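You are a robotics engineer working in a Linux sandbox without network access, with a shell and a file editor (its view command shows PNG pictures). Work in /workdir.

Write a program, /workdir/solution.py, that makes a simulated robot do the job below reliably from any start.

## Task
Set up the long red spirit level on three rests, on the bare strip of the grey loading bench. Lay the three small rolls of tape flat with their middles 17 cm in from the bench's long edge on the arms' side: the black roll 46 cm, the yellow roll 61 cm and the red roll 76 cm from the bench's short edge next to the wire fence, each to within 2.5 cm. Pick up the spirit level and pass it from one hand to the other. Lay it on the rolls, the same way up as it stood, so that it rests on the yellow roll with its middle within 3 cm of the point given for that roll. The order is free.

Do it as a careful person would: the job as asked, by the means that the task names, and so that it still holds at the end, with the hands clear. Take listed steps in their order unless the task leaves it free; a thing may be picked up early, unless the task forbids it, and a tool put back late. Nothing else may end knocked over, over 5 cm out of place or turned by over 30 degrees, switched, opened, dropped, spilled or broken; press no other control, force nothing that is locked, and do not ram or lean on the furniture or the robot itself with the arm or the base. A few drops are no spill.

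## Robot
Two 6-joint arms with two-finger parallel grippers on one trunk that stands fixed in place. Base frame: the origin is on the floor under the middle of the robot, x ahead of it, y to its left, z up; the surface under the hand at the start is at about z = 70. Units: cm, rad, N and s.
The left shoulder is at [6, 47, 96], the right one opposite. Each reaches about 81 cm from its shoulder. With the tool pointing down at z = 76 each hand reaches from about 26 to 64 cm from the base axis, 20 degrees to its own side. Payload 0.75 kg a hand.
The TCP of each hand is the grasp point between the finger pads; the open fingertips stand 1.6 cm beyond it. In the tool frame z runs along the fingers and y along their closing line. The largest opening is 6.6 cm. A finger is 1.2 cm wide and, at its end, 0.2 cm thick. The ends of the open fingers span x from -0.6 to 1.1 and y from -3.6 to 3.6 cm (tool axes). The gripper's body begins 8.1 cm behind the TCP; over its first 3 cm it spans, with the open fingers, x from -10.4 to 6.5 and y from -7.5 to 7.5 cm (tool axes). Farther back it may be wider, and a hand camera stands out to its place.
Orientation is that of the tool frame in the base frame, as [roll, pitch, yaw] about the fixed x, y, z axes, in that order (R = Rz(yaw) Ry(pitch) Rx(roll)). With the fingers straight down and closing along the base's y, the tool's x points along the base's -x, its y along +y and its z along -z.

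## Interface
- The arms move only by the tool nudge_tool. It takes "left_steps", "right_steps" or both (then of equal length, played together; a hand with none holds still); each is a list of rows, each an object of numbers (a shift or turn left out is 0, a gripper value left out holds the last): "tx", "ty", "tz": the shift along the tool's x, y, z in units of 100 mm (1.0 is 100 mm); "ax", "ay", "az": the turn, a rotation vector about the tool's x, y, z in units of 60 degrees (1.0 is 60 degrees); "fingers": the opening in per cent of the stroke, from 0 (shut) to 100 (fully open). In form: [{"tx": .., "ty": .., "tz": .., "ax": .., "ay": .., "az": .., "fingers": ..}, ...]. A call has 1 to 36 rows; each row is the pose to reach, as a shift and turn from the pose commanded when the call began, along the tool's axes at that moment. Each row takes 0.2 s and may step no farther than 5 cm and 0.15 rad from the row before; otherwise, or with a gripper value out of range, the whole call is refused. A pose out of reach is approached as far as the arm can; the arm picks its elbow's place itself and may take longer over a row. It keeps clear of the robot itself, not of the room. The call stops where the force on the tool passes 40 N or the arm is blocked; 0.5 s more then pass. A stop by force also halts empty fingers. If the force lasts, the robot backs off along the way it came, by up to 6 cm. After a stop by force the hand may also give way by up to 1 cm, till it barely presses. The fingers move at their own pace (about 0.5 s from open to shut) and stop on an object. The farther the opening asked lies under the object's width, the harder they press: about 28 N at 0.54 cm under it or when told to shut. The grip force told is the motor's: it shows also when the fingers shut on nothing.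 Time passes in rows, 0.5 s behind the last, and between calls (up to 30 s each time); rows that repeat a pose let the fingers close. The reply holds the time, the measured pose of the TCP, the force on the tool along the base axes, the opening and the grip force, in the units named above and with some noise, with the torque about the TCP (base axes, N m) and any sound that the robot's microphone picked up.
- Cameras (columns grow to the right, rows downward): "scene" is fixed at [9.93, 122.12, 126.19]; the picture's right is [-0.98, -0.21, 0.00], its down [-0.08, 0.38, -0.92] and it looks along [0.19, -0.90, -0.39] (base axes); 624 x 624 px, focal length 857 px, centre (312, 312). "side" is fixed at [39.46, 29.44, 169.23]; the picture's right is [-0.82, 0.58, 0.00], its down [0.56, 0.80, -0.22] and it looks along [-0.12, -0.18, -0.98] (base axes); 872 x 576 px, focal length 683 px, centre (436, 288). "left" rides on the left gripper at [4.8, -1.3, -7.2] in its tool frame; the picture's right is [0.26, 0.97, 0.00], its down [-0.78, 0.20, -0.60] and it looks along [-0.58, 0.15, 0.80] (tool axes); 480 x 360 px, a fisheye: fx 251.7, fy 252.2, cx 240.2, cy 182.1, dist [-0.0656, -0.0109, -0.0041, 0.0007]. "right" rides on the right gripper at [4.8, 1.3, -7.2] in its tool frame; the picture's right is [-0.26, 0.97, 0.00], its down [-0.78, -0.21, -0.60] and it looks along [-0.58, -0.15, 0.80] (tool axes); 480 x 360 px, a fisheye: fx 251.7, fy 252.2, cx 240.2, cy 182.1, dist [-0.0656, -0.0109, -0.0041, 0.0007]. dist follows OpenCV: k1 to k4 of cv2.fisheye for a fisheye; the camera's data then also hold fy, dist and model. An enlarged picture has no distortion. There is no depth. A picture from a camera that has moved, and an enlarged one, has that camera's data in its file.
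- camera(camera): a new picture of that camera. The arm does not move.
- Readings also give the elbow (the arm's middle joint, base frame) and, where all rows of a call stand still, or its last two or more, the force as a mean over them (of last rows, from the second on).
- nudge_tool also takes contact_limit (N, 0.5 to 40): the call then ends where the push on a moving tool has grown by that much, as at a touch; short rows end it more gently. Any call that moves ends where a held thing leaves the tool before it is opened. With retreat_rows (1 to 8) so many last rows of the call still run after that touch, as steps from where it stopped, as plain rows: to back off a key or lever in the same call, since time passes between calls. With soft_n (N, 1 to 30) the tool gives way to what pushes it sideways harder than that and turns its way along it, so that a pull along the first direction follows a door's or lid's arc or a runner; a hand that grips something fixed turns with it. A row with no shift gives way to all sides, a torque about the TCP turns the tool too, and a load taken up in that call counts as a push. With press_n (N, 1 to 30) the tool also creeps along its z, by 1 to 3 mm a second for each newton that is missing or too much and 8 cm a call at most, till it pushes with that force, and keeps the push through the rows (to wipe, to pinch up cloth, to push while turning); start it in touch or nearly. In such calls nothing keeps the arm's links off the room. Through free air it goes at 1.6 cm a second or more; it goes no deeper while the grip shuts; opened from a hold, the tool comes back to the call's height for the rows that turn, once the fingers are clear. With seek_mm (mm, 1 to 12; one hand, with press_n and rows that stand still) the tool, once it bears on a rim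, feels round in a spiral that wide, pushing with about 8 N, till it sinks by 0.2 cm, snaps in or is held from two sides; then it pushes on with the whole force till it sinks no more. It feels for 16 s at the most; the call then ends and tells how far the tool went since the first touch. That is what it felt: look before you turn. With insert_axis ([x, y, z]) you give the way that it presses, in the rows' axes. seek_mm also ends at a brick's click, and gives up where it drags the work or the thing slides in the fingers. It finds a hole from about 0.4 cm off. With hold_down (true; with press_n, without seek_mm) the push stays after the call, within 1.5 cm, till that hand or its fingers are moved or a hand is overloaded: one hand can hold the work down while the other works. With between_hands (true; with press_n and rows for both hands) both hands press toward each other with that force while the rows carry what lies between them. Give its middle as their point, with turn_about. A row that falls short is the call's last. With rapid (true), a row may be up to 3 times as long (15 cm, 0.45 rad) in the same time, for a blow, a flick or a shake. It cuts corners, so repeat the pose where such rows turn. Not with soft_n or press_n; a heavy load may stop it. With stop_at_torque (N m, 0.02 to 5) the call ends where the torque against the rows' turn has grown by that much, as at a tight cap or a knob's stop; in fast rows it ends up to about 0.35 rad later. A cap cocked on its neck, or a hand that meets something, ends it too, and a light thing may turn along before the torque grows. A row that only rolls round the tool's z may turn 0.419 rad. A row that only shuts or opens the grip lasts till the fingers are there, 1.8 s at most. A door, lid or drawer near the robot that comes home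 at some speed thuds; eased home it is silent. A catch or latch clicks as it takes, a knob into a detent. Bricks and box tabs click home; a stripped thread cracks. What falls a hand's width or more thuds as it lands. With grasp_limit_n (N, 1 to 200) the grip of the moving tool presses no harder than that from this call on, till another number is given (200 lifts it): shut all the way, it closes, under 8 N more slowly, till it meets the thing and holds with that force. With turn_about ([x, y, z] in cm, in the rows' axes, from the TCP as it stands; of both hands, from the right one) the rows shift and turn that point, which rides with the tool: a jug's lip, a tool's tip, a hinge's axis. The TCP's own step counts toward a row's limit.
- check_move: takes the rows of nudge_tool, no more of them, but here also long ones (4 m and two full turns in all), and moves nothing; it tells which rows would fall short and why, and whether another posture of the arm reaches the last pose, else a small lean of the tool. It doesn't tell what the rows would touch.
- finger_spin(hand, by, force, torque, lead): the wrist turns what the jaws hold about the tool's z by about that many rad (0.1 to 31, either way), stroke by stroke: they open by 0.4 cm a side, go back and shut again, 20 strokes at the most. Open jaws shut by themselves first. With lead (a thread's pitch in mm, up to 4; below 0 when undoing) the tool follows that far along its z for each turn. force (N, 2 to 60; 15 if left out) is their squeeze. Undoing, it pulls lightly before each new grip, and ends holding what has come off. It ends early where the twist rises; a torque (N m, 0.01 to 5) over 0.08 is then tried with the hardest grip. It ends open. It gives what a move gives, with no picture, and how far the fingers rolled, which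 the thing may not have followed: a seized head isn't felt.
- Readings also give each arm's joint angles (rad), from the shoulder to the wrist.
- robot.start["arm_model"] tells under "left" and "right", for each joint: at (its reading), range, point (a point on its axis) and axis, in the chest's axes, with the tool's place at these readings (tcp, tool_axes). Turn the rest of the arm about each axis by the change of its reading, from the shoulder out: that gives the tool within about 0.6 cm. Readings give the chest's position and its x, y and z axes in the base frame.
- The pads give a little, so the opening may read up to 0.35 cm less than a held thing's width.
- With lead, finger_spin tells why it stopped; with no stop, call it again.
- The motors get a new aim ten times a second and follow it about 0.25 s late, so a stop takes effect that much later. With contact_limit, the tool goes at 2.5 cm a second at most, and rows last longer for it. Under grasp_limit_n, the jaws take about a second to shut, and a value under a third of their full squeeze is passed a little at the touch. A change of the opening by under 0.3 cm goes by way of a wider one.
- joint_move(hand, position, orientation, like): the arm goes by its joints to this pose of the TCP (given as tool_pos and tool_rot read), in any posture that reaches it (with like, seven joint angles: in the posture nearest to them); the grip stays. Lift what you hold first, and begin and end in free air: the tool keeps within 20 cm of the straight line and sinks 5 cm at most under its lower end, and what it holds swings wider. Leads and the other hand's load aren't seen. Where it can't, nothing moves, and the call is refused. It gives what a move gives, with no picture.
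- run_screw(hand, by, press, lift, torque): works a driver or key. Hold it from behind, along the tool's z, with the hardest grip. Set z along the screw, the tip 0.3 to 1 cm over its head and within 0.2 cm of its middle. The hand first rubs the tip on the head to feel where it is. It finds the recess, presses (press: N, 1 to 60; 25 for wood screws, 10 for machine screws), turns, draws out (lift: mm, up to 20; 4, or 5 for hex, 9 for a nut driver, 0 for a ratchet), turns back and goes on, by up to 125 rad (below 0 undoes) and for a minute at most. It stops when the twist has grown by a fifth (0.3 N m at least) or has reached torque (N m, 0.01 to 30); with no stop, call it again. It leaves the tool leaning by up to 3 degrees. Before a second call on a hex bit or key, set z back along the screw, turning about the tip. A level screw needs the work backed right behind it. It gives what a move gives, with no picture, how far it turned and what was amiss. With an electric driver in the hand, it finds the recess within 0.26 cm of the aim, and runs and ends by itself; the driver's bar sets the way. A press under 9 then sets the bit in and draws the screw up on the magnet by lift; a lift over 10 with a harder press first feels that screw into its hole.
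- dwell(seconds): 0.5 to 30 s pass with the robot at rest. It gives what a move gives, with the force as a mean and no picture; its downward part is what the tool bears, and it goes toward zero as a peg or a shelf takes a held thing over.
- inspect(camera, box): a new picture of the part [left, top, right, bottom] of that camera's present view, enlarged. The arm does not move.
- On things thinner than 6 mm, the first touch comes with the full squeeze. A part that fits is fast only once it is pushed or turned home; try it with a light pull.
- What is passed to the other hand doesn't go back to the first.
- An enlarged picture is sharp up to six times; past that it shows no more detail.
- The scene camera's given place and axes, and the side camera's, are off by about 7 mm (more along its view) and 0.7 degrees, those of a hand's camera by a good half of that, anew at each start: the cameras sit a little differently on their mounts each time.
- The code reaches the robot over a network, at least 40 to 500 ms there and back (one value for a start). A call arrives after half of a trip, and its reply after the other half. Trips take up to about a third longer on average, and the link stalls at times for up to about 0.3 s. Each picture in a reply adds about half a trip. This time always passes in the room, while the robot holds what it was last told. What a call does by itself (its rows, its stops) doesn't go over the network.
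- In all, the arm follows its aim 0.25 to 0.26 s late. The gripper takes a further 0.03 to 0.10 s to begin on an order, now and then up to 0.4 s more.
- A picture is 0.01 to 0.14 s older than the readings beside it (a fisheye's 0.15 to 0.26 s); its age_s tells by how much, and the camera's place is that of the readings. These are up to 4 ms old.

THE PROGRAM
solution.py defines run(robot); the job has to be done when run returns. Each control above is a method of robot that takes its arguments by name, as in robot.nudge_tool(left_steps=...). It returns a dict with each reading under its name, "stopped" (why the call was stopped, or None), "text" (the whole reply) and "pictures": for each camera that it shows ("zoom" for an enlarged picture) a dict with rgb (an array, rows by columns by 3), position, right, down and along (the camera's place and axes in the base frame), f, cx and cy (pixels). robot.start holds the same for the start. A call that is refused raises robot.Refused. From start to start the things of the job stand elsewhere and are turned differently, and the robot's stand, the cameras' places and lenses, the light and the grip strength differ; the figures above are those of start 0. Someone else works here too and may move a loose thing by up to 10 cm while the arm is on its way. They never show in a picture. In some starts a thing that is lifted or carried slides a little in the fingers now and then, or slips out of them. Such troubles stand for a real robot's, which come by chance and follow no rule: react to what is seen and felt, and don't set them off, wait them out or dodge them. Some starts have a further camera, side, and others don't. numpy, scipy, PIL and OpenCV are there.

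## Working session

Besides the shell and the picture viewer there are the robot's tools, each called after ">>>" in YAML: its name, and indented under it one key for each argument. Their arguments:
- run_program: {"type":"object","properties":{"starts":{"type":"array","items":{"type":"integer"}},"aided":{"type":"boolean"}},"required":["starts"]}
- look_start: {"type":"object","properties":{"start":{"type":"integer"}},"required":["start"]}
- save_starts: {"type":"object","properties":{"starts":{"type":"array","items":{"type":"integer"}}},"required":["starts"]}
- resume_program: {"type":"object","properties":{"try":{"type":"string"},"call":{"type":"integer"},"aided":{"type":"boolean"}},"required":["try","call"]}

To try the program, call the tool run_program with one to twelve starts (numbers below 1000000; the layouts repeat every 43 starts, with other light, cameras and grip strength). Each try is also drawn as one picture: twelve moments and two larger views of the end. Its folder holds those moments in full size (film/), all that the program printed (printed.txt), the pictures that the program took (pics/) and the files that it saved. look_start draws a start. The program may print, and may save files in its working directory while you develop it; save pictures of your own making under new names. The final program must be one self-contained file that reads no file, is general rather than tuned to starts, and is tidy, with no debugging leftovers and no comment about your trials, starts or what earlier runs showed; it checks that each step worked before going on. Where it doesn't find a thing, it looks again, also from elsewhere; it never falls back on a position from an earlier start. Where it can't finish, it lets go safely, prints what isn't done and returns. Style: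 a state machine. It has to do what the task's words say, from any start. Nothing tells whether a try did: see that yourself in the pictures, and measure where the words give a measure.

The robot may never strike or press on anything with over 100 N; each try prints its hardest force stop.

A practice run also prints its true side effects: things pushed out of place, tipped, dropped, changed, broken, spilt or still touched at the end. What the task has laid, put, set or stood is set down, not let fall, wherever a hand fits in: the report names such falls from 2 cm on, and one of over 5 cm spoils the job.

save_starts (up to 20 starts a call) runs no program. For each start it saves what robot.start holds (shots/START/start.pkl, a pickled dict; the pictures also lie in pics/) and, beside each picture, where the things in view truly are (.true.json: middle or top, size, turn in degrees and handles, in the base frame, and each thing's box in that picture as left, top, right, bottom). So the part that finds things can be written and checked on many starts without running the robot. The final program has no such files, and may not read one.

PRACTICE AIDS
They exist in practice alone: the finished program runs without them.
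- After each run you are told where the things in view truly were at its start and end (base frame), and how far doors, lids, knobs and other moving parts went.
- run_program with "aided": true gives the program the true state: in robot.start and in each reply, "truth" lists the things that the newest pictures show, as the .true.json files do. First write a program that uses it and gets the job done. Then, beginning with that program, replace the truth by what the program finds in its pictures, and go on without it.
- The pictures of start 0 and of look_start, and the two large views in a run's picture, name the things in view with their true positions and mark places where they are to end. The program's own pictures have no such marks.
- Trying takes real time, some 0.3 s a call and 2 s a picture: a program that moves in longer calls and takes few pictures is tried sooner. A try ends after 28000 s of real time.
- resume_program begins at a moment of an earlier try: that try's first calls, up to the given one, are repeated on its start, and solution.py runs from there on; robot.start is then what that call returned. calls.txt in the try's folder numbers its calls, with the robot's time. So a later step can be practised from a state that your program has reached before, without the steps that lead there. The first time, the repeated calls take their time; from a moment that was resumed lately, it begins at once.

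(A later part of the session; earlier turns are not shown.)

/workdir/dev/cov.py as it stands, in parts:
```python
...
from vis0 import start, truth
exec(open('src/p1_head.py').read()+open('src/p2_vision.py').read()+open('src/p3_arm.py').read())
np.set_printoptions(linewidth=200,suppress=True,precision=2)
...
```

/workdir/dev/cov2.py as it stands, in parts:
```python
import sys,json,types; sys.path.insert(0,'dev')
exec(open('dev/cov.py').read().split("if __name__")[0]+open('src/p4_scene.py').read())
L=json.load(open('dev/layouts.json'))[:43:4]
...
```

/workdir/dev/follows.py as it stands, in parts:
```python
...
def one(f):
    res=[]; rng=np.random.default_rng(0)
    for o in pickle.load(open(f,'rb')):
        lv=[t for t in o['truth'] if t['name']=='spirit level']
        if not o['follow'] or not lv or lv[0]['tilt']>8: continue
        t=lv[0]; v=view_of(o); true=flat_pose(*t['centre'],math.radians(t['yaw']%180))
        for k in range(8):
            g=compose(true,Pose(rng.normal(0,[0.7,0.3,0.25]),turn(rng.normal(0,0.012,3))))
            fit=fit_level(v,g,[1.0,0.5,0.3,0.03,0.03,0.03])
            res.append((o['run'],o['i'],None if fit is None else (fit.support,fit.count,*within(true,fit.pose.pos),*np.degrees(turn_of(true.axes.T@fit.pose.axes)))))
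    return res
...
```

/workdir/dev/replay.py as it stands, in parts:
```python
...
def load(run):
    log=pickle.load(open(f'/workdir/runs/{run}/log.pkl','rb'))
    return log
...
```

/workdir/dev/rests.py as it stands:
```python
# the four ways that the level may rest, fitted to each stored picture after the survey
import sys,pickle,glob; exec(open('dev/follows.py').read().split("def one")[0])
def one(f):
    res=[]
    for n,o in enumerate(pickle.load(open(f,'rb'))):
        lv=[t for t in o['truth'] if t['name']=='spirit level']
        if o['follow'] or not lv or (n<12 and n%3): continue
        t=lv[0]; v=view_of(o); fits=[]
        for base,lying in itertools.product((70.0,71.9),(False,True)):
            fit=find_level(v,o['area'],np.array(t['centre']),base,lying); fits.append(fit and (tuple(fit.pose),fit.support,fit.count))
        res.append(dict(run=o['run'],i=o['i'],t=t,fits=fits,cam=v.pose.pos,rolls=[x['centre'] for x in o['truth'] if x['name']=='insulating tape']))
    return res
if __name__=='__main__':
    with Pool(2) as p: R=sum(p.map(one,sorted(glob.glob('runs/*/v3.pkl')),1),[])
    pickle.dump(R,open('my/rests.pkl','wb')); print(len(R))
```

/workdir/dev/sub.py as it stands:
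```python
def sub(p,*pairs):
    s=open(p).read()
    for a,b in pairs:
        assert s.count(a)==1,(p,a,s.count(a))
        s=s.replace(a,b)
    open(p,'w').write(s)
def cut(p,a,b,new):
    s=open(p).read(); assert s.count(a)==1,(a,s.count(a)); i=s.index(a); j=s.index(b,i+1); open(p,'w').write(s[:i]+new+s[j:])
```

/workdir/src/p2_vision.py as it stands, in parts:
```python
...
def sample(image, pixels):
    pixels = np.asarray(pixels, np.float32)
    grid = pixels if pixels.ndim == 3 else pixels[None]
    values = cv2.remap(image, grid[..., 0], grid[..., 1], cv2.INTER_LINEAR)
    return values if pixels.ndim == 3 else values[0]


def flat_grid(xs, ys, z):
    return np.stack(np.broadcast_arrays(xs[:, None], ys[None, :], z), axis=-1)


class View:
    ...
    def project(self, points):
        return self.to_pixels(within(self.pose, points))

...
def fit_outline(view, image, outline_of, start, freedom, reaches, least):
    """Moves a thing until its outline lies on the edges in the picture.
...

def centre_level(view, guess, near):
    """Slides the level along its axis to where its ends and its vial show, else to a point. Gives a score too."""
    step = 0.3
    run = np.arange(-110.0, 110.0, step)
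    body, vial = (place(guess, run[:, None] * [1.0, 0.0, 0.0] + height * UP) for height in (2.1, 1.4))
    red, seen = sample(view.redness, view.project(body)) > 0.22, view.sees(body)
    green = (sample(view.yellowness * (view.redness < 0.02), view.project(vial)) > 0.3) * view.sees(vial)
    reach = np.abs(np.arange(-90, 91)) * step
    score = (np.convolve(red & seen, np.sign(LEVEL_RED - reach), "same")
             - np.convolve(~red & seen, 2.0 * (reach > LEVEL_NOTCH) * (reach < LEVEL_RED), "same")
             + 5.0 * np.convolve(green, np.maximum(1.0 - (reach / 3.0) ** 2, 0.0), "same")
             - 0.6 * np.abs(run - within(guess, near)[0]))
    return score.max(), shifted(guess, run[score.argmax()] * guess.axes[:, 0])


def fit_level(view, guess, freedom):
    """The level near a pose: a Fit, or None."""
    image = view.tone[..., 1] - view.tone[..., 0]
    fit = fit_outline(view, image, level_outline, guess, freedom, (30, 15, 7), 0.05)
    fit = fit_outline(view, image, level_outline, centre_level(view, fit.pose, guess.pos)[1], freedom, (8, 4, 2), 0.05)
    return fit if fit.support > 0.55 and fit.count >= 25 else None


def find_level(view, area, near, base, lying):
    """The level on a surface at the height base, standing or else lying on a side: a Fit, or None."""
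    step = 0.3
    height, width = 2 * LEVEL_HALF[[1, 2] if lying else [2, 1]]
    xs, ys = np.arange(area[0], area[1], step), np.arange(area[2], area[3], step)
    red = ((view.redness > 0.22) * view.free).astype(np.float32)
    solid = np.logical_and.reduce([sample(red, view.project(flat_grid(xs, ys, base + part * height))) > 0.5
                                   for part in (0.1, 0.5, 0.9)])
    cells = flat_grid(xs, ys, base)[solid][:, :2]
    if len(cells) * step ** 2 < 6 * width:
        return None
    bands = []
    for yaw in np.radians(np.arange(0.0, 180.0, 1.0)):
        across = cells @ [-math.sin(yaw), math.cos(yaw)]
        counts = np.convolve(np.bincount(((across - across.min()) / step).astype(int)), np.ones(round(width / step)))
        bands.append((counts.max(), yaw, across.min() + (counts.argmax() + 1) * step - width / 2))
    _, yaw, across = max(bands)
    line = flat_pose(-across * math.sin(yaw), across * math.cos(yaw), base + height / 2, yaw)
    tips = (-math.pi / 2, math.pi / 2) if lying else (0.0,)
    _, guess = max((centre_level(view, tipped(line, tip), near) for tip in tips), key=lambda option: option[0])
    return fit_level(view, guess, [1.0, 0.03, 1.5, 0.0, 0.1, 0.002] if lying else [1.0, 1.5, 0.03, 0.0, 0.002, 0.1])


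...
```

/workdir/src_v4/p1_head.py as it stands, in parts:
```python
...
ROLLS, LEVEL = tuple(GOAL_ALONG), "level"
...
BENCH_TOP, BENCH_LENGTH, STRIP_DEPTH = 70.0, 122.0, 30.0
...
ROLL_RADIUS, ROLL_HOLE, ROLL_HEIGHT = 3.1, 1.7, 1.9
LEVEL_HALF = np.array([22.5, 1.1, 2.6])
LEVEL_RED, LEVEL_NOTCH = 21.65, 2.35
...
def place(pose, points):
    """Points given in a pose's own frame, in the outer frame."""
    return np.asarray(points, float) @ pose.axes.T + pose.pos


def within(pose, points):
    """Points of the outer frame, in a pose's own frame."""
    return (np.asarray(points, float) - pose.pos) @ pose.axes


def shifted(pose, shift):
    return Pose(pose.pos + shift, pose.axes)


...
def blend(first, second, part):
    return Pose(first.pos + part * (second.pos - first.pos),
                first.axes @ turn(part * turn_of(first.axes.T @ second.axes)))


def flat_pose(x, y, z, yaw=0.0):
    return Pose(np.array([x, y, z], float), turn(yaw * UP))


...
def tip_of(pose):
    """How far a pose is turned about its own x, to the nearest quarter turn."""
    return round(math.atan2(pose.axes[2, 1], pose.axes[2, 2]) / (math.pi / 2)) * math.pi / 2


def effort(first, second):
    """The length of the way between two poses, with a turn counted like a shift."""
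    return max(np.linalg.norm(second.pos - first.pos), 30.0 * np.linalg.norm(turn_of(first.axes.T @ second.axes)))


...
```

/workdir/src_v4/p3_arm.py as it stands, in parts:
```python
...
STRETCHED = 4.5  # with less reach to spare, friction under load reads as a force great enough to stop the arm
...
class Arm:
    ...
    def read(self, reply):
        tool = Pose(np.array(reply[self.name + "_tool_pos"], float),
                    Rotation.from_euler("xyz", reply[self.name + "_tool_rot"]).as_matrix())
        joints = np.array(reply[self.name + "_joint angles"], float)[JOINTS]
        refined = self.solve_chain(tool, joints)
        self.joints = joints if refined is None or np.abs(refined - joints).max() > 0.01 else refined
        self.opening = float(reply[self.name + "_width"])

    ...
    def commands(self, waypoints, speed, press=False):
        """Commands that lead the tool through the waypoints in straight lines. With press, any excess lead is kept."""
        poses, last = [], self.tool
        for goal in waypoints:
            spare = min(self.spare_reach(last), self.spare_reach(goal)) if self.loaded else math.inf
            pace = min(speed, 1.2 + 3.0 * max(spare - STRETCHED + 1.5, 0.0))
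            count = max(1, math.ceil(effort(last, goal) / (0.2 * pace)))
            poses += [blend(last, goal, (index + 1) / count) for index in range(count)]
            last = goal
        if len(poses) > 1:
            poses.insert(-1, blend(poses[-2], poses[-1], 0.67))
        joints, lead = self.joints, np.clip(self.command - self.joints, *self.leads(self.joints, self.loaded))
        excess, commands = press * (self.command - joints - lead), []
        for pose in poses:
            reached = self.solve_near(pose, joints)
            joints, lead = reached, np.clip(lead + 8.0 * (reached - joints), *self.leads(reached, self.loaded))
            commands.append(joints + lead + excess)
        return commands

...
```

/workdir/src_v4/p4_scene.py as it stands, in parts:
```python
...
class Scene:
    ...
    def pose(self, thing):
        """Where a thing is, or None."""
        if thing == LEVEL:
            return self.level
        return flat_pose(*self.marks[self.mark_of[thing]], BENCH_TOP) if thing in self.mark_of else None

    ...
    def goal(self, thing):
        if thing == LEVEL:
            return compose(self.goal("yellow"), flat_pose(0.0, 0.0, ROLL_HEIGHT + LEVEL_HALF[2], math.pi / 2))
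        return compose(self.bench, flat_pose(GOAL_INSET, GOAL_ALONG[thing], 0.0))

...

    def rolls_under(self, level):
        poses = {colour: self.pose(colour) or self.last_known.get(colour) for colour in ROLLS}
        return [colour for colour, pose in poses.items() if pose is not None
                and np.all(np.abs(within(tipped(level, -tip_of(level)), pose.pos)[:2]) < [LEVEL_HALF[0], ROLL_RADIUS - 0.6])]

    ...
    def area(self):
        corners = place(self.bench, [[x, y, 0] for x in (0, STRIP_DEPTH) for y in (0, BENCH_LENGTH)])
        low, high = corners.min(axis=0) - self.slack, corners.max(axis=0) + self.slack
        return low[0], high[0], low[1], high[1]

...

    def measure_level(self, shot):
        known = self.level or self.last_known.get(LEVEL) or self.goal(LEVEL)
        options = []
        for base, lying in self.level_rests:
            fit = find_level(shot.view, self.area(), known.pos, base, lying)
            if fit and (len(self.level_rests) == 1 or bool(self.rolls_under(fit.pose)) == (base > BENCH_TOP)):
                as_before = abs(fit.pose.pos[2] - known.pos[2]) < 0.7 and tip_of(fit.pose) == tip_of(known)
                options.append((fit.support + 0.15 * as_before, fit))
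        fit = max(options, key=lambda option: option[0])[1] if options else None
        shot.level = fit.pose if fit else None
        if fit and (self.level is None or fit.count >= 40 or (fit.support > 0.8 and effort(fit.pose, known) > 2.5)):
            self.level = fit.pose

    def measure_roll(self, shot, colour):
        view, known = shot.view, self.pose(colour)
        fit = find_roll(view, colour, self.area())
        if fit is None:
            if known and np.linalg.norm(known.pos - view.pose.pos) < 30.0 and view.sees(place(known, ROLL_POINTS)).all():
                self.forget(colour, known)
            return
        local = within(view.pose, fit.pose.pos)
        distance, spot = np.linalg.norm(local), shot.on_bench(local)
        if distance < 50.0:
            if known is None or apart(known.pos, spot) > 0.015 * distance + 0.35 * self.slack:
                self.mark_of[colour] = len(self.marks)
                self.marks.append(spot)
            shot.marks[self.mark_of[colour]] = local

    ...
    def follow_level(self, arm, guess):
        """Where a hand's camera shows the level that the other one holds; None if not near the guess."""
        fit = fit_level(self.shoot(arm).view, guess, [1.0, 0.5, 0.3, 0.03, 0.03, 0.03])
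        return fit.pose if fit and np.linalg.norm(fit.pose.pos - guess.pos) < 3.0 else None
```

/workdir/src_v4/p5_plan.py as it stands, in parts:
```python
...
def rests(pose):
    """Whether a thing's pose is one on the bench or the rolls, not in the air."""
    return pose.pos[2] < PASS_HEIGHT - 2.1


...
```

View /workdir/my/pics.png

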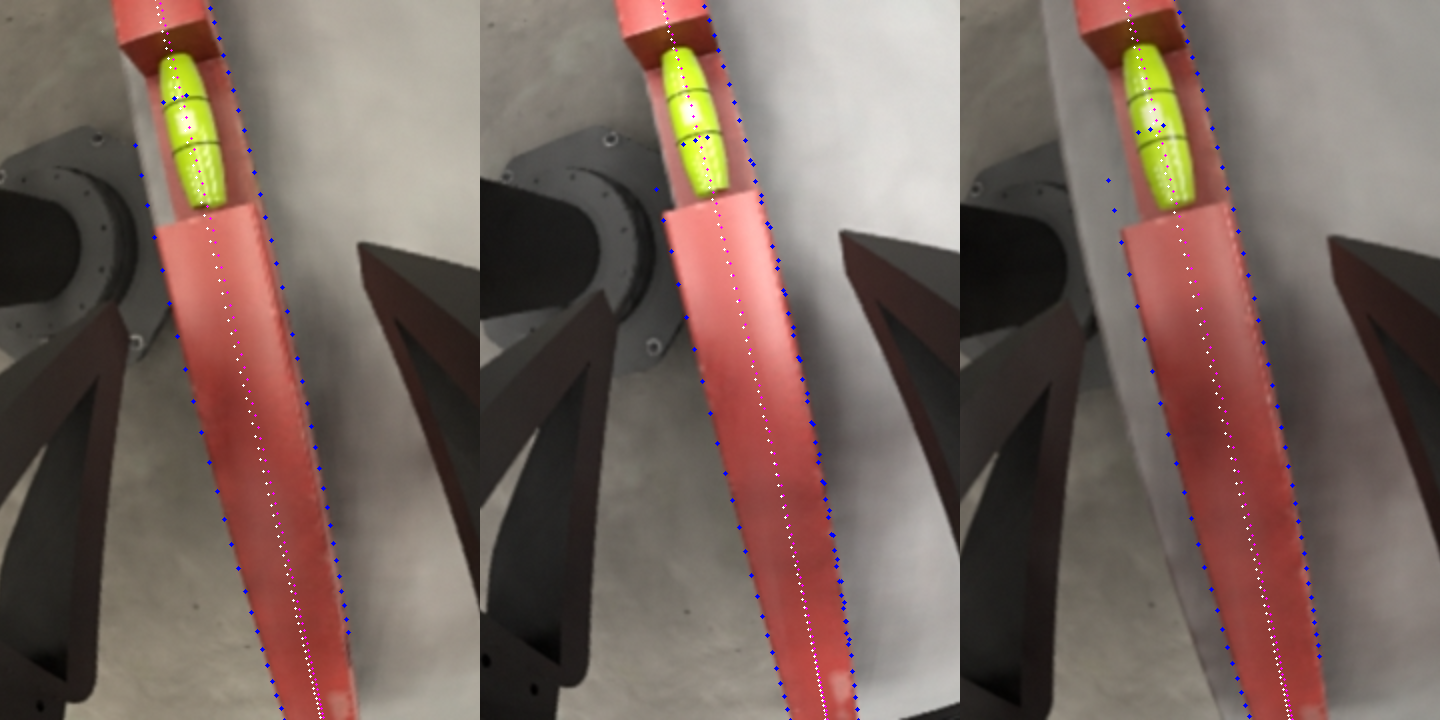

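```bash
cd /workdir && cp my/rests.pkl my/rests_old.pkl && python - <<'E'
exec(open('dev/sub.py').read())
cut('src/p2_vision.py','def centre_level','def find_level','''def centre_level(view, guess, near):
    """Slides the level along its axis to where its ends and its vial show, else to a point. Gives a score too."""
    step = 0.3
    run, across = np.arange(-110.0, 110.0, step), np.array([-0.4, 0.0, 0.4])
    body, vial = (view.project(place(guess, flat_grid(run, across, height))) for height in (2.1, 1.4))
    red, seen = (sample(view.redness, body) > 0.18).any(axis=1), (sample(view.free, body) > 0.99).all(axis=1)
    green = (sample(view.free * view.yellowness * (view.redness < 0.02), vial) > 0.3).any(axis=1)
    reach = np.abs(np.arange(-90, 91)) * step
    score = (np.convolve(red & seen, np.sign(LEVEL_RED - reach), "same")
             - np.convolve(~red & seen, 2.0 * (reach > LEVEL_NOTCH) * (reach < LEVEL_RED), "same")
             + 5.0 * np.convolve(green, np.maximum(1.0 - (reach / 3.0) ** 2, 0.0), "same")
             - 0.6 * np.abs(run - within(guess, near)[0]))
    return score.max(), shifted(guess, run[score.argmax()] * guess.axes[:, 0])


def fit_level(view, guess, freedom):
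    """The level near a pose: a Fit, or None."""
    image = view.tone[..., 1] - view.tone[..., 0]
    rough = fit_outline(view, image, level_outline, guess, freedom, (30, 15, 7), 0.05).pose
    fit = fit_outline(view, image, level_outline, centre_level(view, rough, guess.pos)[1], freedom, (20, 8, 4, 2), 0.05)
    return fit if fit.support > 0.55 and fit.count >= 25 else None


''')
sub('src/p2_vision.py',('[1.0, 0.03, 1.5, 0.0, 0.1, 0.002] if lying else [1.0, 1.5, 0.03, 0.0, 0.002, 0.1]','[0.4, 0.03, 1.5, 0.0, 0.1, 0.002] if lying else [0.4, 1.5, 0.05, 0.0, 0.002, 0.1]'))
sub('src/p4_scene.py',
('''    def rolls_under(self, level):
''','''    def rolls_under(self, level, aside=ROLL_RADIUS - 0.6):
        """The rolls whose middles lie no farther than some distance to the side of the level."""
'''),
('[LEVEL_HALF[0], ROLL_RADIUS - 0.6])]','[LEVEL_HALF[0], aside])]'),
('''            if fit and (len(self.level_rests) == 1 or bool(self.rolls_under(fit.pose)) == (base > BENCH_TOP)):
''','''            aside = ROLL_RADIUS - 0.6 if base > BENCH_TOP else ROLL_RADIUS + LEVEL_HALF[2 if lying else 1] - 1.2
            if fit and (len(self.level_rests) == 1 or bool(self.rolls_under(fit.pose, aside)) == (base > BENCH_TOP)):
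'''),
('guess, [1.0, 0.5, 0.3, 0.03, 0.03, 0.03])','guess, [0.5, 0.5, 0.3, 0.03, 0.03, 0.03])'))
E
sed -i 's/\[1.0,0.5,0.3,0.03/[0.5,0.5,0.3,0.03/' dev/follows.py
cat > dev/along.py <<'E'
exec(open('dev/follows.py').read().split("def one")[0])
old={(r['run'],r['i']):r for r in pickle.load(open('my/rests_old.pkl','rb'))}
def err(r,k):
    t=r['t']; f=r['fits'][k]
    return f and (round(within(flat_pose(*t['centre'],math.radians(t['yaw'])),f[0][0])[0],1),round(f[1],2),f[2])
near=[]
for r in pickle.load(open('my/rests.pkl','rb')):
    t=r['t']; k=2*(t['foot_top_z'][0]>71)+(t['tilt']>45); a,b=err(r,k),err(old[r['run'],r['i']],k); d=np.linalg.norm(r['cam']-t['centre'])
    if 8<t['tilt']<80: continue
    if (a and abs(a[0])>1.3) or (b and abs(b[0])>1.3) or (d<20 and not a): print(r['run'],r['i'],k,'d%.0f'%d,'new',a and [float(x) for x in a],'old',b and [float(x) for x in b])
    if a and d<20: near.append([abs(a[0]),a[1],a[2]])
print(len(near),*[np.percentile(near,q,axis=0) for q in (0,5,50,95,100)])
E
export OMP_NUM_THREADS=1 OPENBLAS_NUM_THREADS=1; python dev/follows.py; python dev/rests.py; python dev/rests2.py | grep -v 'strict rejects' | cut -c1-150; python dev/along.py
```

```text
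352 failed Counter()
[ 0.76 48.   -1.07 -1.11 -0.21 -2.67 -3.   -1.41]
[ 0.78 51.   -1.06 -1.11 -0.2  -2.47 -2.6  -1.4 ]
[ 0.89 65.   -0.68 -0.82 -0.17 -1.38 -1.22 -0.92]
[ 0.99 82.    0.08 -0.03  0.05  0.48  0.13  0.09]
[ 1.   83.    0.65  0.73  0.47  2.06  1.17  0.79]
[ 1.   85.    0.88  0.86  0.74  2.23  1.49  0.91]
[ 1.   85.    0.89  0.86  0.86  2.26  1.69  1.1 ]
scatter in a picture [0.01 0.01 0.05 0.11 0.16 0.01] [0.04 0.06 0.28 1.25 0.9  0.16]
941
Counter({'true found': 565, 'true not found': 372, 'odd': 4}) 24
014_start102 10 true 0 (np.float64(0.98), 41) other 1 0.97 30 strict ok dist 33 off 4.0
015_start220 71 true 0 None other 1 0.81 25 strict ok dist 26 off 10.2
015_start241 18 true 0 (np.float64(0.88), 44) other 1 0.84 42 strict ok dist 33 off 1.2
015_start241 67 true 0 None other 1 1.0 26 strict ok dist 21 off 6.0
015_start243 18 true 0 (np.float64(0.87), 33) other 1 0.82 33 strict ok dist 36 off 1.9
015_start7 18 true 0 (np.float64(1.0), 52) other 1 0.98 52 strict ok dist 33 off 1.8
016_start216 10 true 0 (np.float64(0.97), 31) other 1 1.0 26 strict ok dist 29 off 2.9
016_start217 10 true 0 (np.float64(0.82), 67) other 1 0.79 30 strict ok dist 28 off 22.5
017_start274 10 true 0 (np.float64(0.8), 44) other 1 0.92 35 strict ok dist 33 off 4.1
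019_start311 18 true 0 (np.float64(0.9), 46) other 1 0.87 46 strict ok dist 32 off 2.1
019_start321 80 true 0 None other 1 1.0 25 strict ok dist 15 off 8.9
020_start328 10 true 0 None other 1 0.67 26 strict ok dist 37 off 3.5
020_start330 10 true 0 (np.float64(0.8), 49) other 1 0.76 34 strict ok dist 40 off 2.3
my/rests_old.pkl
  568
  [ 0.62 25.67  0.01  0.01]
  [ 0.76 41.    0.04  0.06]
  [ 0.98 62.    0.19  0.29]
  [ 1.   88.    0.67  0.79]
  [  1.   112.97   4.07   1.05]
  [  1.   155.    13.43   1.19]
my/rests.pkl
  565
  [ 0.64 27.    0.01  0.01]
  [ 0.81 43.    0.04  0.06]
  [ 0.98 63.    0.19  0.29]
  [ 1.   88.    0.59  0.8 ]
  [  1.   113.24   1.19   1.09]
  [  1.   155.     2.44   1.54]
015_start12 63 0 d14 new None old None
015_start215 64 0 d19 new None old None
015_start215 68 0 d19 new None old None
015_start220 63 0 d18 new None old None
015_start220 66 0 d13 new [1.7, 1.0, 29.0] old [1.4, 1.0, 28.0]
015_start220 95 0 d14 new [0.0, 0.7, 45.0] old [2.8, 0.73, 43.0]
015_start221 50 0 d17 new None old None
015_start221 63 0 d16 new None old None
015_start241 3 0 d30 new [0.3, 0.99, 74.0] old [4.6, 0.85, 62.0]
015_start241 18 0 d33 new [0.4, 0.88, 44.0] old [-4.9, 0.58, 25.0]
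015_start241 80 0 d17 new None old None
015_start243 81 0 d16 new None old None
015_start25 50 0 d15 new None old None
015_start25 87 0 d13 new None old None
015_start25 100 0 d15 new None old None
015_start7 66 0 d16 new None old None
016_start216 10 0 d29 new [1.7, 0.97, 31.0] old [1.7, 0.97, 31.0]
016_start216 69 0 d19 new None old None
016_start216 82 0 d20 new None old None
016_start217 68 0 d14 new None old None
016_start217 81 0 d13 new None old None
016_start217 109 1 d13 new [0.4, 1.0, 57.0] old [1.5, 1.0, 57.0]
016_start217 114 1 d9 new None old None
016_start217 117 3 d9 new None old None
016_start218 48 0 d19 new None old None
016_start218 69 0 d17 new None old None
016_start218 82 0 d18 new None old None
016_start219 52 0 d18 new None old None
016_start219 56 0 d17 new None old None
016_start219 65 0 d17 new None old None
016_start223 67 0 d18 new None old None
016_start223 81 0 d15 new None old None
016_start224 63 0 d16 new None old None
017_start258 65 0 d17 new None old None
017_start258 82 0 d17 new None old None
017_start258 141 3 d12 new None old None
017_start269 63 0 d18 new None old None
017_start269 80 0 d19 new None old None
017_start269 138 3 d12 new None old None
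017_start270 63 0 d13 new None old None
017_start270 80 0 d20 new None old None
017_start270 111 3 d11 new None old None
017_start274 63 0 d17 new None old None
017_start284 3 0 d29 new [0.3, 0.99, 67.0] old [4.4, 0.86, 54.0]
017_start284 33 0 d19 new None old None
017_start284 79 0 d16 new None old None
017_start299 51 0 d17 new None old None
017_start299 83 0 d18 new None old None
017_start299 106 1 d14 new [-0.0, 1.0, 59.0] old [2.1, 1.0, 57.0]
017_start299 112 1 d10 new [0.3, 1.0, 40.0] old [-2.1, 1.0, 38.0]
017_start299 115 3 d10 new None old None
018_start264 51 0 d17 new None old None
018_start264 64 0 d16 new None old None
018_start270 65 0 d13 new None old None
018_start270 81 0 d20 new None old None
018_start270 146 3 d11 new None old None
018_start270 170 3 d11 new None old None
018_start274 63 0 d17 new None old None
018_start295 64 0 d18 new None old None
018_start295 77 0 d13 new None old None
018_start295 93 0 d19 new None old None
019_start311 51 0 d20 new None old None
019_start311 64 0 d16 new None old None
019_start314 67 0 d13 new None old None
019_start314 81 0 d13 new None old None
019_start315 80 0 d15 new None old None
019_start318 68 0 d14 new None old None
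019_start318 82 0 d14 new None old None
019_start319 47 0 d18 new None old None
019_start320 80 0 d16 new None old None
019_start321 46 0 d19 new None old None
019_start321 80 0 d15 new None old None
019_start321 93 0 d13 new [0.0, 1.0, 38.0] old [3.9, 1.0, 35.0]
019_start322 52 0 d25 new [0.1, 1.0, 25.0] old [5.6, 0.87, 26.0]
019_start322 69 0 d27 new [0.1, 0.98, 51.0] old [-13.4, 0.91, 40.0]
019_start322 86 0 d17 new None old None
019_start322 100 0 d16 new None old None
019_start323 64 0 d17 new None old None
019_start323 90 0 d13 new [0.1, 0.98, 64.0] old [1.9, 0.95, 62.0]
019_start324 63 0 d16 new None old None
019_start324 79 0 d25 new [-0.3, 1.0, 29.0] old [5.0, 0.68, 25.0]
019_start325 46 0 d19 new None old None
019_start325 69 0 d17 new None old None
019_start325 82 0 d16 new None old None
020_start319 47 0 d18 new None old None
020_start319 68 0 d15 new None old None
020_start319 81 0 d14 new None old None
020_start319 158 0 d15 new None old None
020_start328 81 0 d17 new None old None
020_start330 46 0 d18 new None old None
020_start331 67 0 d20 new None old None
020_start331 80 0 d17 new None old None
020_start332 68 0 d15 new None old None
020_start333 63 0 d17 new None old None
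020_start334 48 0 d19 new None old None
020_start334 83 0 d38 new [2.4, 0.73, 71.0] old [-0.3, 0.85, 80.0]
020_start335 67 0 d15 new None old None
020_start335 80 0 d17 new None old None
020_start336 67 0 d14 new [1.5, 0.97, 28.0] old [2.1, 0.9, 26.0]
020_start336 80 0 d17 new None old None
020_start336 87 0 d14 new [0.6, 0.99, 84.0] old [1.9, 0.96, 80.0]
020_start337 50 0 d14 new None old None
020_start337 63 0 d15 new None old None
020_start337 66 0 d19 new None old None
020_start337 79 0 d17 new None old None
020_start339 68 0 d16 new None old None
020_start339 81 0 d16 new None old None
020_start340 63 0 d17 new None old None
258 [ 0.    0.61 25.  ] [ 0.   0.7 35. ] [ 0.2   0.99 63.  ] [ 0.8  1.  90. ] [  1.7   1.  106. ]
```

```bash
cd /workdir && python - <<'E'
exec(open('dev/sub.py').read())
cut('src/p4_scene.py','    def measure_level','    def measure_roll','''    def measure_level(self, shot):
        """Tries each way in which the level may rest. From the side they look alike, so the last known one counts more."""
        known = self.level or self.last_known.get(LEVEL) or self.goal(LEVEL)
        options = []
        for base, lying in self.level_rests:
            fit = find_level(shot.view, self.area(), known.pos, base, lying)
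            if fit:
                as_before = abs(fit.pose.pos[2] - known.pos[2]) < 0.7 and tip_of(fit.pose) == tip_of(known)
                if len(self.level_rests) == 1 or (self.can_rest(fit.pose, base) and (as_before or fit.count >= 35)):
                    options.append((fit.support + 0.15 * as_before, fit))
        fit = max(options, key=lambda option: option[0])[1] if options else None
        shot.level = fit.pose if fit else None
        if fit and (self.level is None or fit.count >= 40 or (fit.support > 0.8 and effort(fit.pose, known) > 2.5)):
            self.level = fit.pose

    def can_rest(self, level, base):
        """Whether the level has a roll under it if it is raised, and none in its way if it is on the bench."""
        if base > BENCH_TOP:
            return bool(self.rolls_under(level))
        return not self.rolls_under(level, ROLL_RADIUS + LEVEL_HALF[2 if tip_of(level) else 1] - 1.2)

''')
sub('src/p3_arm.py',
('pace = min(speed, 1.2 + 3.0 * max(spare - STRETCHED + 1.5, 0.0))','pace = min(speed, 1.2 + 1.2 * max(spare - STRETCHED + 1.5, 0.0))'),
('''            poses.insert(-1, blend(poses[-2], poses[-1], 0.67))
''','''            poses = [blend(self.tool, poses[0], 0.4), *poses[:-1], blend(poses[-2], poses[-1], 0.67), poses[-1]]
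'''))
E
dev/build.sh rec trace; export OMP_NUM_THREADS=1 OPENBLAS_NUM_THREADS=1; sed -n 1,30p dev/fake.py | cut -c1-200; time python dev/fake.py 0 7 12 27 35 | tail
```

```text
# kinematic stand-in: the planner and the state machine on the saved layouts, with perfect sight
import sys,json,time,pickle; sys.path.insert(0,'dev')
exec(''.join(open(f).read() for f in sorted(__import__('glob').glob('src/p[1-6]_*.py'))))
np.set_printoptions(linewidth=200,suppress=True,precision=1)
L=json.load(open('dev/layouts.json'))
class Fake:
    class Refused(Exception): pass
    def __init__(s,l):
        s.start=pickle.load(open(f"shots/{l['s']}/start.pkl",'rb')); s.arms={n:Arm(s.start,n) for n in('left','right')}
        s.cmd={n:a.chain(a.command)[0] for n,a in s.arms.items()}; s.w={n:6.6 for n in s.arms}; s.t=0; s.calls=0; s.pics=0
        s.th={c:flat_pose(*r,70) for c,r in zip(ROLLS,l['rolls'])}; s.th[LEVEL]=flat_pose(*l['level'],math.radians(l['yaw'])) if not l.get('tip') else tipped(flat_pose(*l['level'][:2],l['level'][2]-1.
    def reply(s):
        r={'stopped':None}
        for n,a in s.arms.items():
            t=a.tool; r[n+'_tool_pos']=t.pos; r[n+'_tool_rot']=Rotation.from_matrix(t.axes).as_euler('xyz'); r[n+'_joint angles']=np.insert(a.joints,2,0); r[n+'_width']=s.w[n]
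        return r
    def nudge_tool(s,**k):
        s.calls+=1
        for key,rows in k.items():
            n=key[:-6]; a=s.arms[n]; o=s.cmd[n]; last=o; assert len(rows)<=36
            for r in rows:
                p=compose(o,Pose(10*np.array([r['tx'],r['ty'],r['tz']]),turn(np.radians(60)*np.array([r['ax'],r['ay'],r['az']]))))
                assert np.linalg.norm(p.pos-last.pos)<5 and np.linalg.norm(turn_of(p.axes@last.axes.T))<0.15
                last=p; q=a.solve_chain(p,a.joints)
                if q is None: s.short+=1; continue
                s.maxq=max(s.maxq,np.abs(q-a.joints).max()); a.joints=q-np.clip(q-a.joints,*a.leads(a.joints,n in s.held and s.held[n][0]==LEVEL and s.th[LEVEL].pos[2]>72.7)); s.min5=min(s.min5,q[4])
                if n in s.held:
                    th=s.held[n][0]; o2=compose(a.tool,s.held[n][1]); floor=70 if th!=LEVEL else (71.1 if tip_of(o2) else 72.6)+1.9*any(abs(within(o2,s.th[c].pos)[1])<2.5 and abs(within(o2,s.th[c].pos
                    if o2.pos[2]<floor-0.02:
                        q2=a.solve_chain(shifted(a.tool,(floor-o2.pos[2])*UP),a.joints); a.joints=a.joints if q2 is None else q2
0 rL l0.00 -10>-22 m6.0 sp29/9 | bR l0.10 35>31 m6.0 sp9/6 | yL l0.35 -34>-57 m5.8 sp5/7 | lR l0.48 -90>-90 m6.0 to[17.  56.   7.1] off-3.7 roll0 sp13/6 | lay l0.48 off3.7 shift0.0 sp6.1/9.1 | OK t199 c71 p23 cpu7.9 q5 0.37 dq 0.17 short 0
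7 rL l0.10 -20>-46 m6.0 sp23/5 | yR l0.45 37>57 m6.0 sp9/2 | bR l0.25 38>35 m5.9 sp6/8 | lL l0.48 90>90 m6.0 off3.7 roll0 sp14/2 | lay l0.57 off-4.5 shift0.0 sp3.5/3.4 | OK t198 c70 p23 cpu7.4 q5 0.40 dq 0.21 short 0
12 rL l0.25 -26>-27 m6.0 sp9/5 | yR l0.35 48>31 m6.0 sp13/4 | bR l0.10 12>30 m6.0 sp20/8 | lL l0.57 90>90 m5.9 to[15.5 63.5  7.1] off4.5 roll0 sp8/3 | lay l0.48 off-3.7 shift0.0 sp4.8/4.9 | OK t199 c70 p23 cpu6.7 q5 0.42 dq 0.17 short 0
27 rL l0.10 -32>-37 m6.0 sp27/16 | bR l0.10 48>46 m6.0 sp18/9 | yL l0.25 -46>-49 m5.9 sp7/9 | lR l0.48 -90>-90 m6.0 to[17.  56.   7.1] off-3.7 roll0 sp11/10 | lay l0.48 off3.7 shift0.0 sp9.8/13.0 | OK t199 c71 p23 cpu10.4 q5 0.33 dq 0.20 short 0
35 bR l0.10 36>38 m6.0 sp19/9 | rL l0.10 -34>-38 m6.0 sp10/9 | yR l0.25 23>72 m6.0 sp13/2 | lR l0.48 -90>-90 m6.0 off-3.7 roll0 sp22/6 | lay l0.48 off3.7 shift0.0 sp6.1/6.0 | OK t198 c70 p23 cpu7.9 q5 0.36 dq 0.17 short 0
real	0m41.466s
user	0m40.766s
sys	0m0.105s
```

>>> run_program:
  starts: [328,336,341,343,344,345,349,353]
  aided: true

```text
start 328: the program ran to its end; ended at 244 s after 128 calls; force stops 0; side effects: none; picture: runs/021_start328/film.png
truly, at the start (base frame, cm): insulating tape middle [34.9, 28.9, 70.9], turned 95.0 degrees; loading bench bare strip top [39.5, 5.0, 70.0], turned 90.0 degrees; insulating tape middle [35.0, -14.9, 70.9], turned 108.0 degrees; insulating tape middle [36.6, -1.4, 70.9], turned 167.0 degrees; spirit level middle [27.8, 9.0, 72.6], turned 90.0 degrees; battery cell middle [68.3, -13.6, 84.7], turned 90.0 degrees; battery cell middle [68.3, -1.2, 84.7], turned 90.0 degrees; battery cell middle [68.2, 23.7, 84.7], turned 90.0 degrees; battery cell middle [68.3, 36.2, 84.7], turned 90.0 degrees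; battery cell middle [68.2, 11.3, 84.7], turned 90.0 degrees; battery cell middle [68.3, -26.2, 84.7], turned 90.0 degrees; microfibre cloth middle [39.8, 51.8, 70.3], its own corners [[30.5, 61.6, 70.3], [29.9, 43.0, 70.3], [48.5, 42.3, 70.3], [49.1, 60.9, 70.3]], 100% lying open; battery cell middle [68.3, 48.6, 84.7], turned 90.0 degrees; battery cell middle [68.3, -38.6, 84.7], turned 90.0 degrees
truly, at the end (base frame, cm): insulating tape middle [42.2, 20.0, 70.9], turned 92.0 degrees; loading bench bare strip top [39.5, 5.0, 70.0], turned 90.0 degrees; insulating tape middle [42.2, -9.6, 70.9], turned 106.0 degrees; insulating tape middle [42.3, 4.8, 70.9], turned 165.0 degrees; spirit level middle [42.6, 4.9, 74.5], turned 90.0 degrees; microfibre cloth middle [39.8, 51.8, 70.3], its own corners [[30.5, 61.6, 70.3], [29.9, 43.0, 70.3], [48.5, 42.3, 70.3], [49.1, 60.9, 70.3]], 100% lying open; battery cell middle [68.3, -38.6, 84.7], turned 90.0 degrees; battery cell middle [68.3, 36.2, 84.7], turned 90.0 degrees; battery cell middle [68.3, 48.6, 84.7], turned 90.0 degrees; battery cell middle [68.3, -26.2, 84.7], turned 90.0 degrees; battery cell middle [68.2, 23.7, 84.7], turned 90.0 degrees
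Done: the level rests on the three rolls.

start 336: the program ran to its end; ended at 232 s after 124 calls; force stops 0; side effects: none; picture: runs/021_start336/film.png
truly, at the start (base frame, cm): insulating tape middle [53.6, 27.1, 70.9], turned -81.0 degrees; loading bench bare strip top [44.5, 0.0, 70.0], turned 90.0 degrees; insulating tape middle [40.0, -22.4, 70.9], turned 102.0 degrees; insulating tape middle [40.3, -11.4, 70.9], turned -124.0 degrees; spirit level middle [31.7, -7.7, 72.6], turned 90.0 degrees; battery cell middle [73.2, 6.3, 84.7], turned 90.0 degrees; battery cell middle [73.2, 18.7, 84.7], turned 90.0 degrees; battery cell middle [73.3, -6.2, 84.7], turned 90.0 degrees
truly, at the end (base frame, cm): insulating tape middle [47.3, 15.0, 70.9], turned -88.0 degrees; loading bench bare strip top [44.5, 0.0, 70.0], turned 90.0 degrees; insulating tape middle [47.1, -14.6, 70.9], turned 100.0 degrees; insulating tape middle [47.3, 0.5, 70.9], turned -73.0 degrees; spirit level middle [47.3, 0.0, 74.5], turned 90.0 degrees; microfibre cloth middle [44.8, 46.8, 70.3], its own corners [[35.5, 56.6, 70.3], [34.9, 38.0, 70.3], [53.5, 37.3, 70.3], [54.1, 55.9, 70.3]], 100% lying open; battery cell middle [73.3, 43.6, 84.7], turned 90.0 degrees; battery cell middle [73.3, -43.6, 84.7], turned 90.0 degrees
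Done: the level rests on the three rolls.

start 341: the program ran to its end; ended at 374 s after 198 calls; force stops 0; side effects: none; picture: runs/021_start341/film.png
truly, at the start (base frame, cm): insulating tape middle [36.9, 25.5, 70.9], turned -12.0 degrees; loading bench bare strip top [39.5, -5.0, 70.0], turned 90.0 degrees; insulating tape middle [50.1, -37.8, 70.9], turned 98.0 degrees; insulating tape middle [34.7, -19.4, 70.9], turned 88.0 degrees; spirit level middle [26.4, -19.0, 72.6], turned 90.0 degrees; battery cell middle [68.3, -36.2, 84.7], turned 90.0 degrees; battery cell middle [68.2, 13.7, 84.7], turned 90.0 degrees; battery cell middle [68.3, -23.6, 84.7], turned 90.0 degrees; battery cell middle [68.2, 1.3, 84.7], turned 90.0 degrees; battery cell middle [68.3, 26.2, 84.7], turned 90.0 degrees; battery cell middle [68.3, -48.6, 84.7], turned 90.0 degrees; battery cell middle [68.3, -11.2, 84.7], turned 90.0 degrees; microfibre cloth middle [39.8, 41.8, 70.3], its own corners [[30.5, 51.6, 70.3], [29.9, 33.0, 70.3], [48.5, 32.3, 70.3], [49.1, 50.9, 70.3]], 100% lying open; battery cell middle [68.3, 38.6, 84.7], turned 90.0 degrees
truly, at the end (base frame, cm): insulating tape middle [42.4, 9.8, 70.9], turned -23.0 degrees; loading bench bare strip top [39.5, -5.0, 70.0], turned 90.0 degrees; insulating tape middle [42.5, -19.6, 70.9], turned 109.0 degrees; insulating tape middle [42.4, -5.4, 70.9], turned 73.0 degrees; spirit level middle [42.2, -5.0, 74.5], turned 90.0 degrees; microfibre cloth middle [39.8, 41.8, 70.3], its own corners [[30.5, 51.6, 70.3], [29.9, 33.0, 70.3], [48.5, 32.3, 70.3], [49.1, 50.9, 70.3]], 100% lying open; battery cell middle [68.3, 38.6, 84.7], turned 90.0 degrees; battery cell middle [68.3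, -36.2, 84.7], turned 90.0 degrees; battery cell middle [68.3, -48.6, 84.7], turned 90.0 degrees; battery cell middle [68.3, 26.2, 84.7], turned 90.0 degrees; battery cell middle [68.3, -23.6, 84.7], turned 90.0 degrees
Done: the level rests on the three rolls.

start 343: the program ran to its end; ended at 330 s after 142 calls; force stops 0; side effects: none; picture: runs/021_start343/film.png
truly, at the start (base frame, cm): insulating tape middle [52.9, 34.6, 70.9], turned 63.0 degrees; loading bench bare strip top [44.5, 0.0, 70.0], turned 90.0 degrees; insulating tape middle [50.5, -28.3, 70.9], turned 53.0 degrees; insulating tape middle [49.7, -5.8, 70.9], turned 142.0 degrees; spirit level middle [33.1, 3.5, 72.6], turned 90.0 degrees; battery cell middle [73.3, -18.6, 84.7], turned 90.0 degrees; battery cell middle [73.3, -6.2, 84.7], turned 90.0 degrees; battery cell middle [73.3, -31.1, 84.7], turned 90.0 degrees; battery cell middle [73.2, 18.8, 84.7], turned 90.0 degrees; battery cell middle [73.2, 6.3, 84.7], turned 90.0 degrees; battery cell middle [73.3, 31.2, 84.7], turned 90.0 degrees; microfibre cloth middle [44.8, 46.8, 70.3], its own corners [[35.5, 56.6, 70.3], [34.9, 38.0, 70.3], [53.0, 38.0, 72.2], [54.1, 55.8, 70.3]], 100% lying open
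truly, at the end (base frame, cm): insulating tape middle [47.3, 14.5, 70.9], turned 52.0 degrees; loading bench bare strip top [44.5, 0.0, 70.0], turned 90.0 degrees; insulating tape middle [47.2, -14.8, 70.9], turned 67.0 degrees; insulating tape middle [47.1, -0.4, 70.9], turned 149.0 degrees; spirit level middle [47.3, 0.2, 74.5], turned 90.0 degrees; microfibre cloth middle [44.8, 46.8, 70.3], its own corners [[35.5, 56.6, 70.3], [34.9, 38.0, 70.3], [53.5, 37.3, 70.3], [54.1, 55.8, 70.3]], 100% lying open; battery cell middle [73.3, -43.5, 84.7], turned 90.0 degrees; battery cell middle [73.3, 43.6, 84.7], turned 90.0 degrees
PICK: the right hand doesn't hold the thing: its fingers are 0.0 cm apart
Done: the level rests on the three rolls.

start 344: the program ran to its end; ended at 277 s after 132 calls; force stops 0; side effects: none; picture: runs/021_start344/film.png
truly, at the start (base frame, cm): insulating tape middle [35.0, 41.7, 70.9], turned -38.0 degrees; loading bench bare strip top [44.5, 5.0, 70.0], turned 90.0 degrees; insulating tape middle [49.1, -17.2, 70.9], turned -33.0 degrees; insulating tape middle [48.7, 3.3, 70.9], turned -11.0 degrees; spirit level middle [39.6, -2.3, 72.6], turned 90.0 degrees; battery cell middle [73.2, 11.3, 84.7], turned 90.0 degrees; battery cell middle [73.2, 23.7, 84.7], turned 90.0 degrees; battery cell middle [73.3, -1.2, 84.7], turned 90.0 degrees; battery cell middle [73.3, 36.2, 84.7], turned 90.0 degrees; battery cell middle [73.3, -13.6, 84.7], turned 90.0 degrees; microfibre cloth middle [44.8, 51.8, 70.4], its own corners [[35.5, 61.5, 70.3], [35.7, 43.6, 73.0], [53.5, 42.3, 70.3], [54.1, 60.8, 70.3]], 100% lying open
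truly, at the end (base frame, cm): insulating tape middle [47.5, 19.8, 70.9], turned -54.0 degrees; loading bench bare strip top [44.5, 5.0, 70.0], turned 90.0 degrees; insulating tape middle [47.4, -9.6, 70.9], turned -44.0 degrees; insulating tape middle [47.4, 5.0, 70.9], turned -31.0 degrees; spirit level middle [47.5, 4.7, 74.5], turned 89.0 degrees; microfibre cloth middle [44.7, 51.7, 70.3], its own corners [[35.5, 61.5, 70.3], [34.9, 43.0, 70.3], [53.5, 42.3, 70.3], [54.1, 60.8, 70.3]], 100% lying open; battery cell middle [73.3, -38.6, 84.7], turned 90.0 degrees
Done: the level rests on the three rolls.

start 345: the program ran to its end; ended at 239 s after 127 calls; force stops 0; side effects: none; picture: runs/021_start345/film.png
truly, at the start (base frame, cm): insulating tape middle [37.8, 34.6, 70.9], turned -35.0 degrees; loading bench bare strip top [39.5, 0.0, 70.0], turned 90.0 degrees; insulating tape middle [38.1, -12.9, 70.9], turned 82.0 degrees; insulating tape middle [38.5, -0.2, 70.9], turned 94.0 degrees; spirit level middle [27.0, -4.3, 72.6], turned 90.0 degrees; battery cell middle [68.3, -18.6, 84.7], turned 90.0 degrees; battery cell middle [68.2, 18.8, 84.7], turned 90.0 degrees; battery cell middle [68.3, -6.2, 84.7], turned 90.0 degrees; battery cell middle [68.2, 6.3, 84.7], turned 90.0 degrees; battery cell middle [68.3, 31.2, 84.7], turned 90.0 degrees; battery cell middle [68.3, -31.1, 84.7], turned 90.0 degrees; microfibre cloth middle [39.7, 46.8, 70.3], its own corners [[30.5, 56.5, 70.3], [30.0, 38.0, 70.3], [48.4, 37.3, 70.4], [49.1, 55.8, 70.3]], 100% lying open; battery cell middle [68.3, 43.6, 84.7], turned 90.0 degrees; battery cell middle [68.3, -43.5, 84.7], turned 90.0 degrees
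truly, at the end (base frame, cm): insulating tape middle [42.3, 14.7, 70.9], turned -59.0 degrees; loading bench bare strip top [39.5, 0.0, 70.0], turned 90.0 degrees; insulating tape middle [42.3, -14.6, 70.9], turned 82.0 degrees; insulating tape middle [42.2, -0.1, 70.9], turned 99.0 degrees; spirit level middle [42.5, -0.3, 74.5], turned 90.0 degrees; microfibre cloth middle [39.7, 46.8, 70.3], its own corners [[30.5, 56.5, 70.3], [29.9, 38.0, 70.3], [48.5, 37.3, 70.3], [49.1, 55.8, 70.3]], 100% lying open; battery cell middle [68.3, 43.6, 84.7], turned 90.0 degrees; battery cell middle [68.3, -43.5, 84.7], turned 90.0 degrees; battery cell middle [68.3, 31.2, 84.7], turned 90.0 degrees; battery cell middle [68.3, -31.1, 84.7], turned 90.0 degrees
Done: the level rests on the three rolls.

start 349: the program ran to its end; ended at 263 s after 128 calls; force stops 0; side effects: none; picture: runs/021_start349/film.png
truly, at the start (base frame, cm): insulating tape middle [47.2, 29.3, 70.9], turned -137.0 degrees; loading bench bare strip top [49.5, 0.0, 70.0], turned 90.0 degrees; insulating tape middle [47.6, -23.8, 70.9], turned -60.0 degrees; insulating tape middle [44.3, -3.8, 70.9], turned -87.0 degrees; spirit level middle [37.5, -10.2, 72.6], turned 90.0 degrees; battery cell middle [78.2, 6.3, 84.7], turned 90.0 degrees; battery cell middle [78.2, 18.7, 84.7], turned 90.0 degrees; microfibre cloth middle [49.8, 46.8, 70.3], its own corners [[40.5, 56.6, 70.3], [39.9, 38.0, 70.3], [58.5, 37.3, 70.3], [59.1, 55.9, 70.3]], 100% lying open; battery cell middle [78.3, -6.2, 84.7], turned 90.0 degrees; battery cell middle [78.3, 31.2, 84.7], turned 90.0 degrees; battery cell middle [78.3, -18.6, 84.7], turned 90.0 degrees
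truly, at the end (base frame, cm): insulating tape middle [52.2, 14.4, 70.9], turned -136.0 degrees; loading bench bare strip top [49.5, 0.0, 70.0], turned 90.0 degrees; insulating tape middle [52.3, -14.5, 70.9], turned -38.0 degrees; insulating tape middle [52.3, 0.5, 70.9], turned -127.0 degrees; spirit level middle [52.2, -0.1, 74.5], turned 89.0 degrees; microfibre cloth middle [49.8, 46.8, 70.3], its own corners [[40.5, 56.6, 70.3], [39.9, 38.0, 70.3], [58.5, 37.3, 70.3], [59.1, 55.9, 70.3]], 100% lying open
Done: the level rests on the three rolls.

start 353: the program ran to its end; ended at 258 s after 135 calls; force stops 0; side effects: none; picture: runs/021_start353/film.png
truly, at the start (base frame, cm): insulating tape middle [45.3, 17.8, 70.9], turned 150.0 degrees; loading bench bare strip top [44.5, -5.0, 70.0], turned 90.0 degrees; insulating tape middle [33.4, -34.4, 70.9], turned -171.0 degrees; insulating tape middle [49.8, -23.3, 70.9], turned -127.0 degrees; spirit level middle [31.0, -4.8, 72.6], turned 90.0 degrees; battery cell middle [73.3, -36.2, 84.7], turned 90.0 degrees; battery cell middle [73.3, -23.6, 84.7], turned 90.0 degrees; battery cell middle [73.3, -48.6, 84.7], turned 90.0 degrees; battery cell middle [73.2, 1.3, 84.7], turned 90.0 degrees; battery cell middle [73.2, 13.7, 84.7], turned 90.0 degrees; battery cell middle [73.3, -11.2, 84.7], turned 90.0 degrees
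truly, at the end (base frame, cm): insulating tape middle [47.2, 9.6, 70.9], turned 159.0 degrees; loading bench bare strip top [44.5, -5.0, 70.0], turned 90.0 degrees; insulating tape middle [47.5, -19.7, 70.9], turned -149.0 degrees; insulating tape middle [47.2, -5.0, 70.9], turned -91.0 degrees; spirit level middle [47.4, -4.6, 74.5], turned 90.0 degrees; microfibre cloth middle [44.8, 41.8, 70.3], its own corners [[35.5, 51.6, 70.3], [34.9, 33.0, 70.3], [53.5, 32.3, 70.3], [54.1, 50.9, 70.3]], 100% lying open; battery cell middle [73.3, -36.2, 84.7], turned 90.0 degrees; battery cell middle [73.3, -48.6, 84.7], turned 90.0 degrees; battery cell middle [73.3, 38.6, 84.7], turned 90.0 degrees
Done: the level rests on the three rolls.
```

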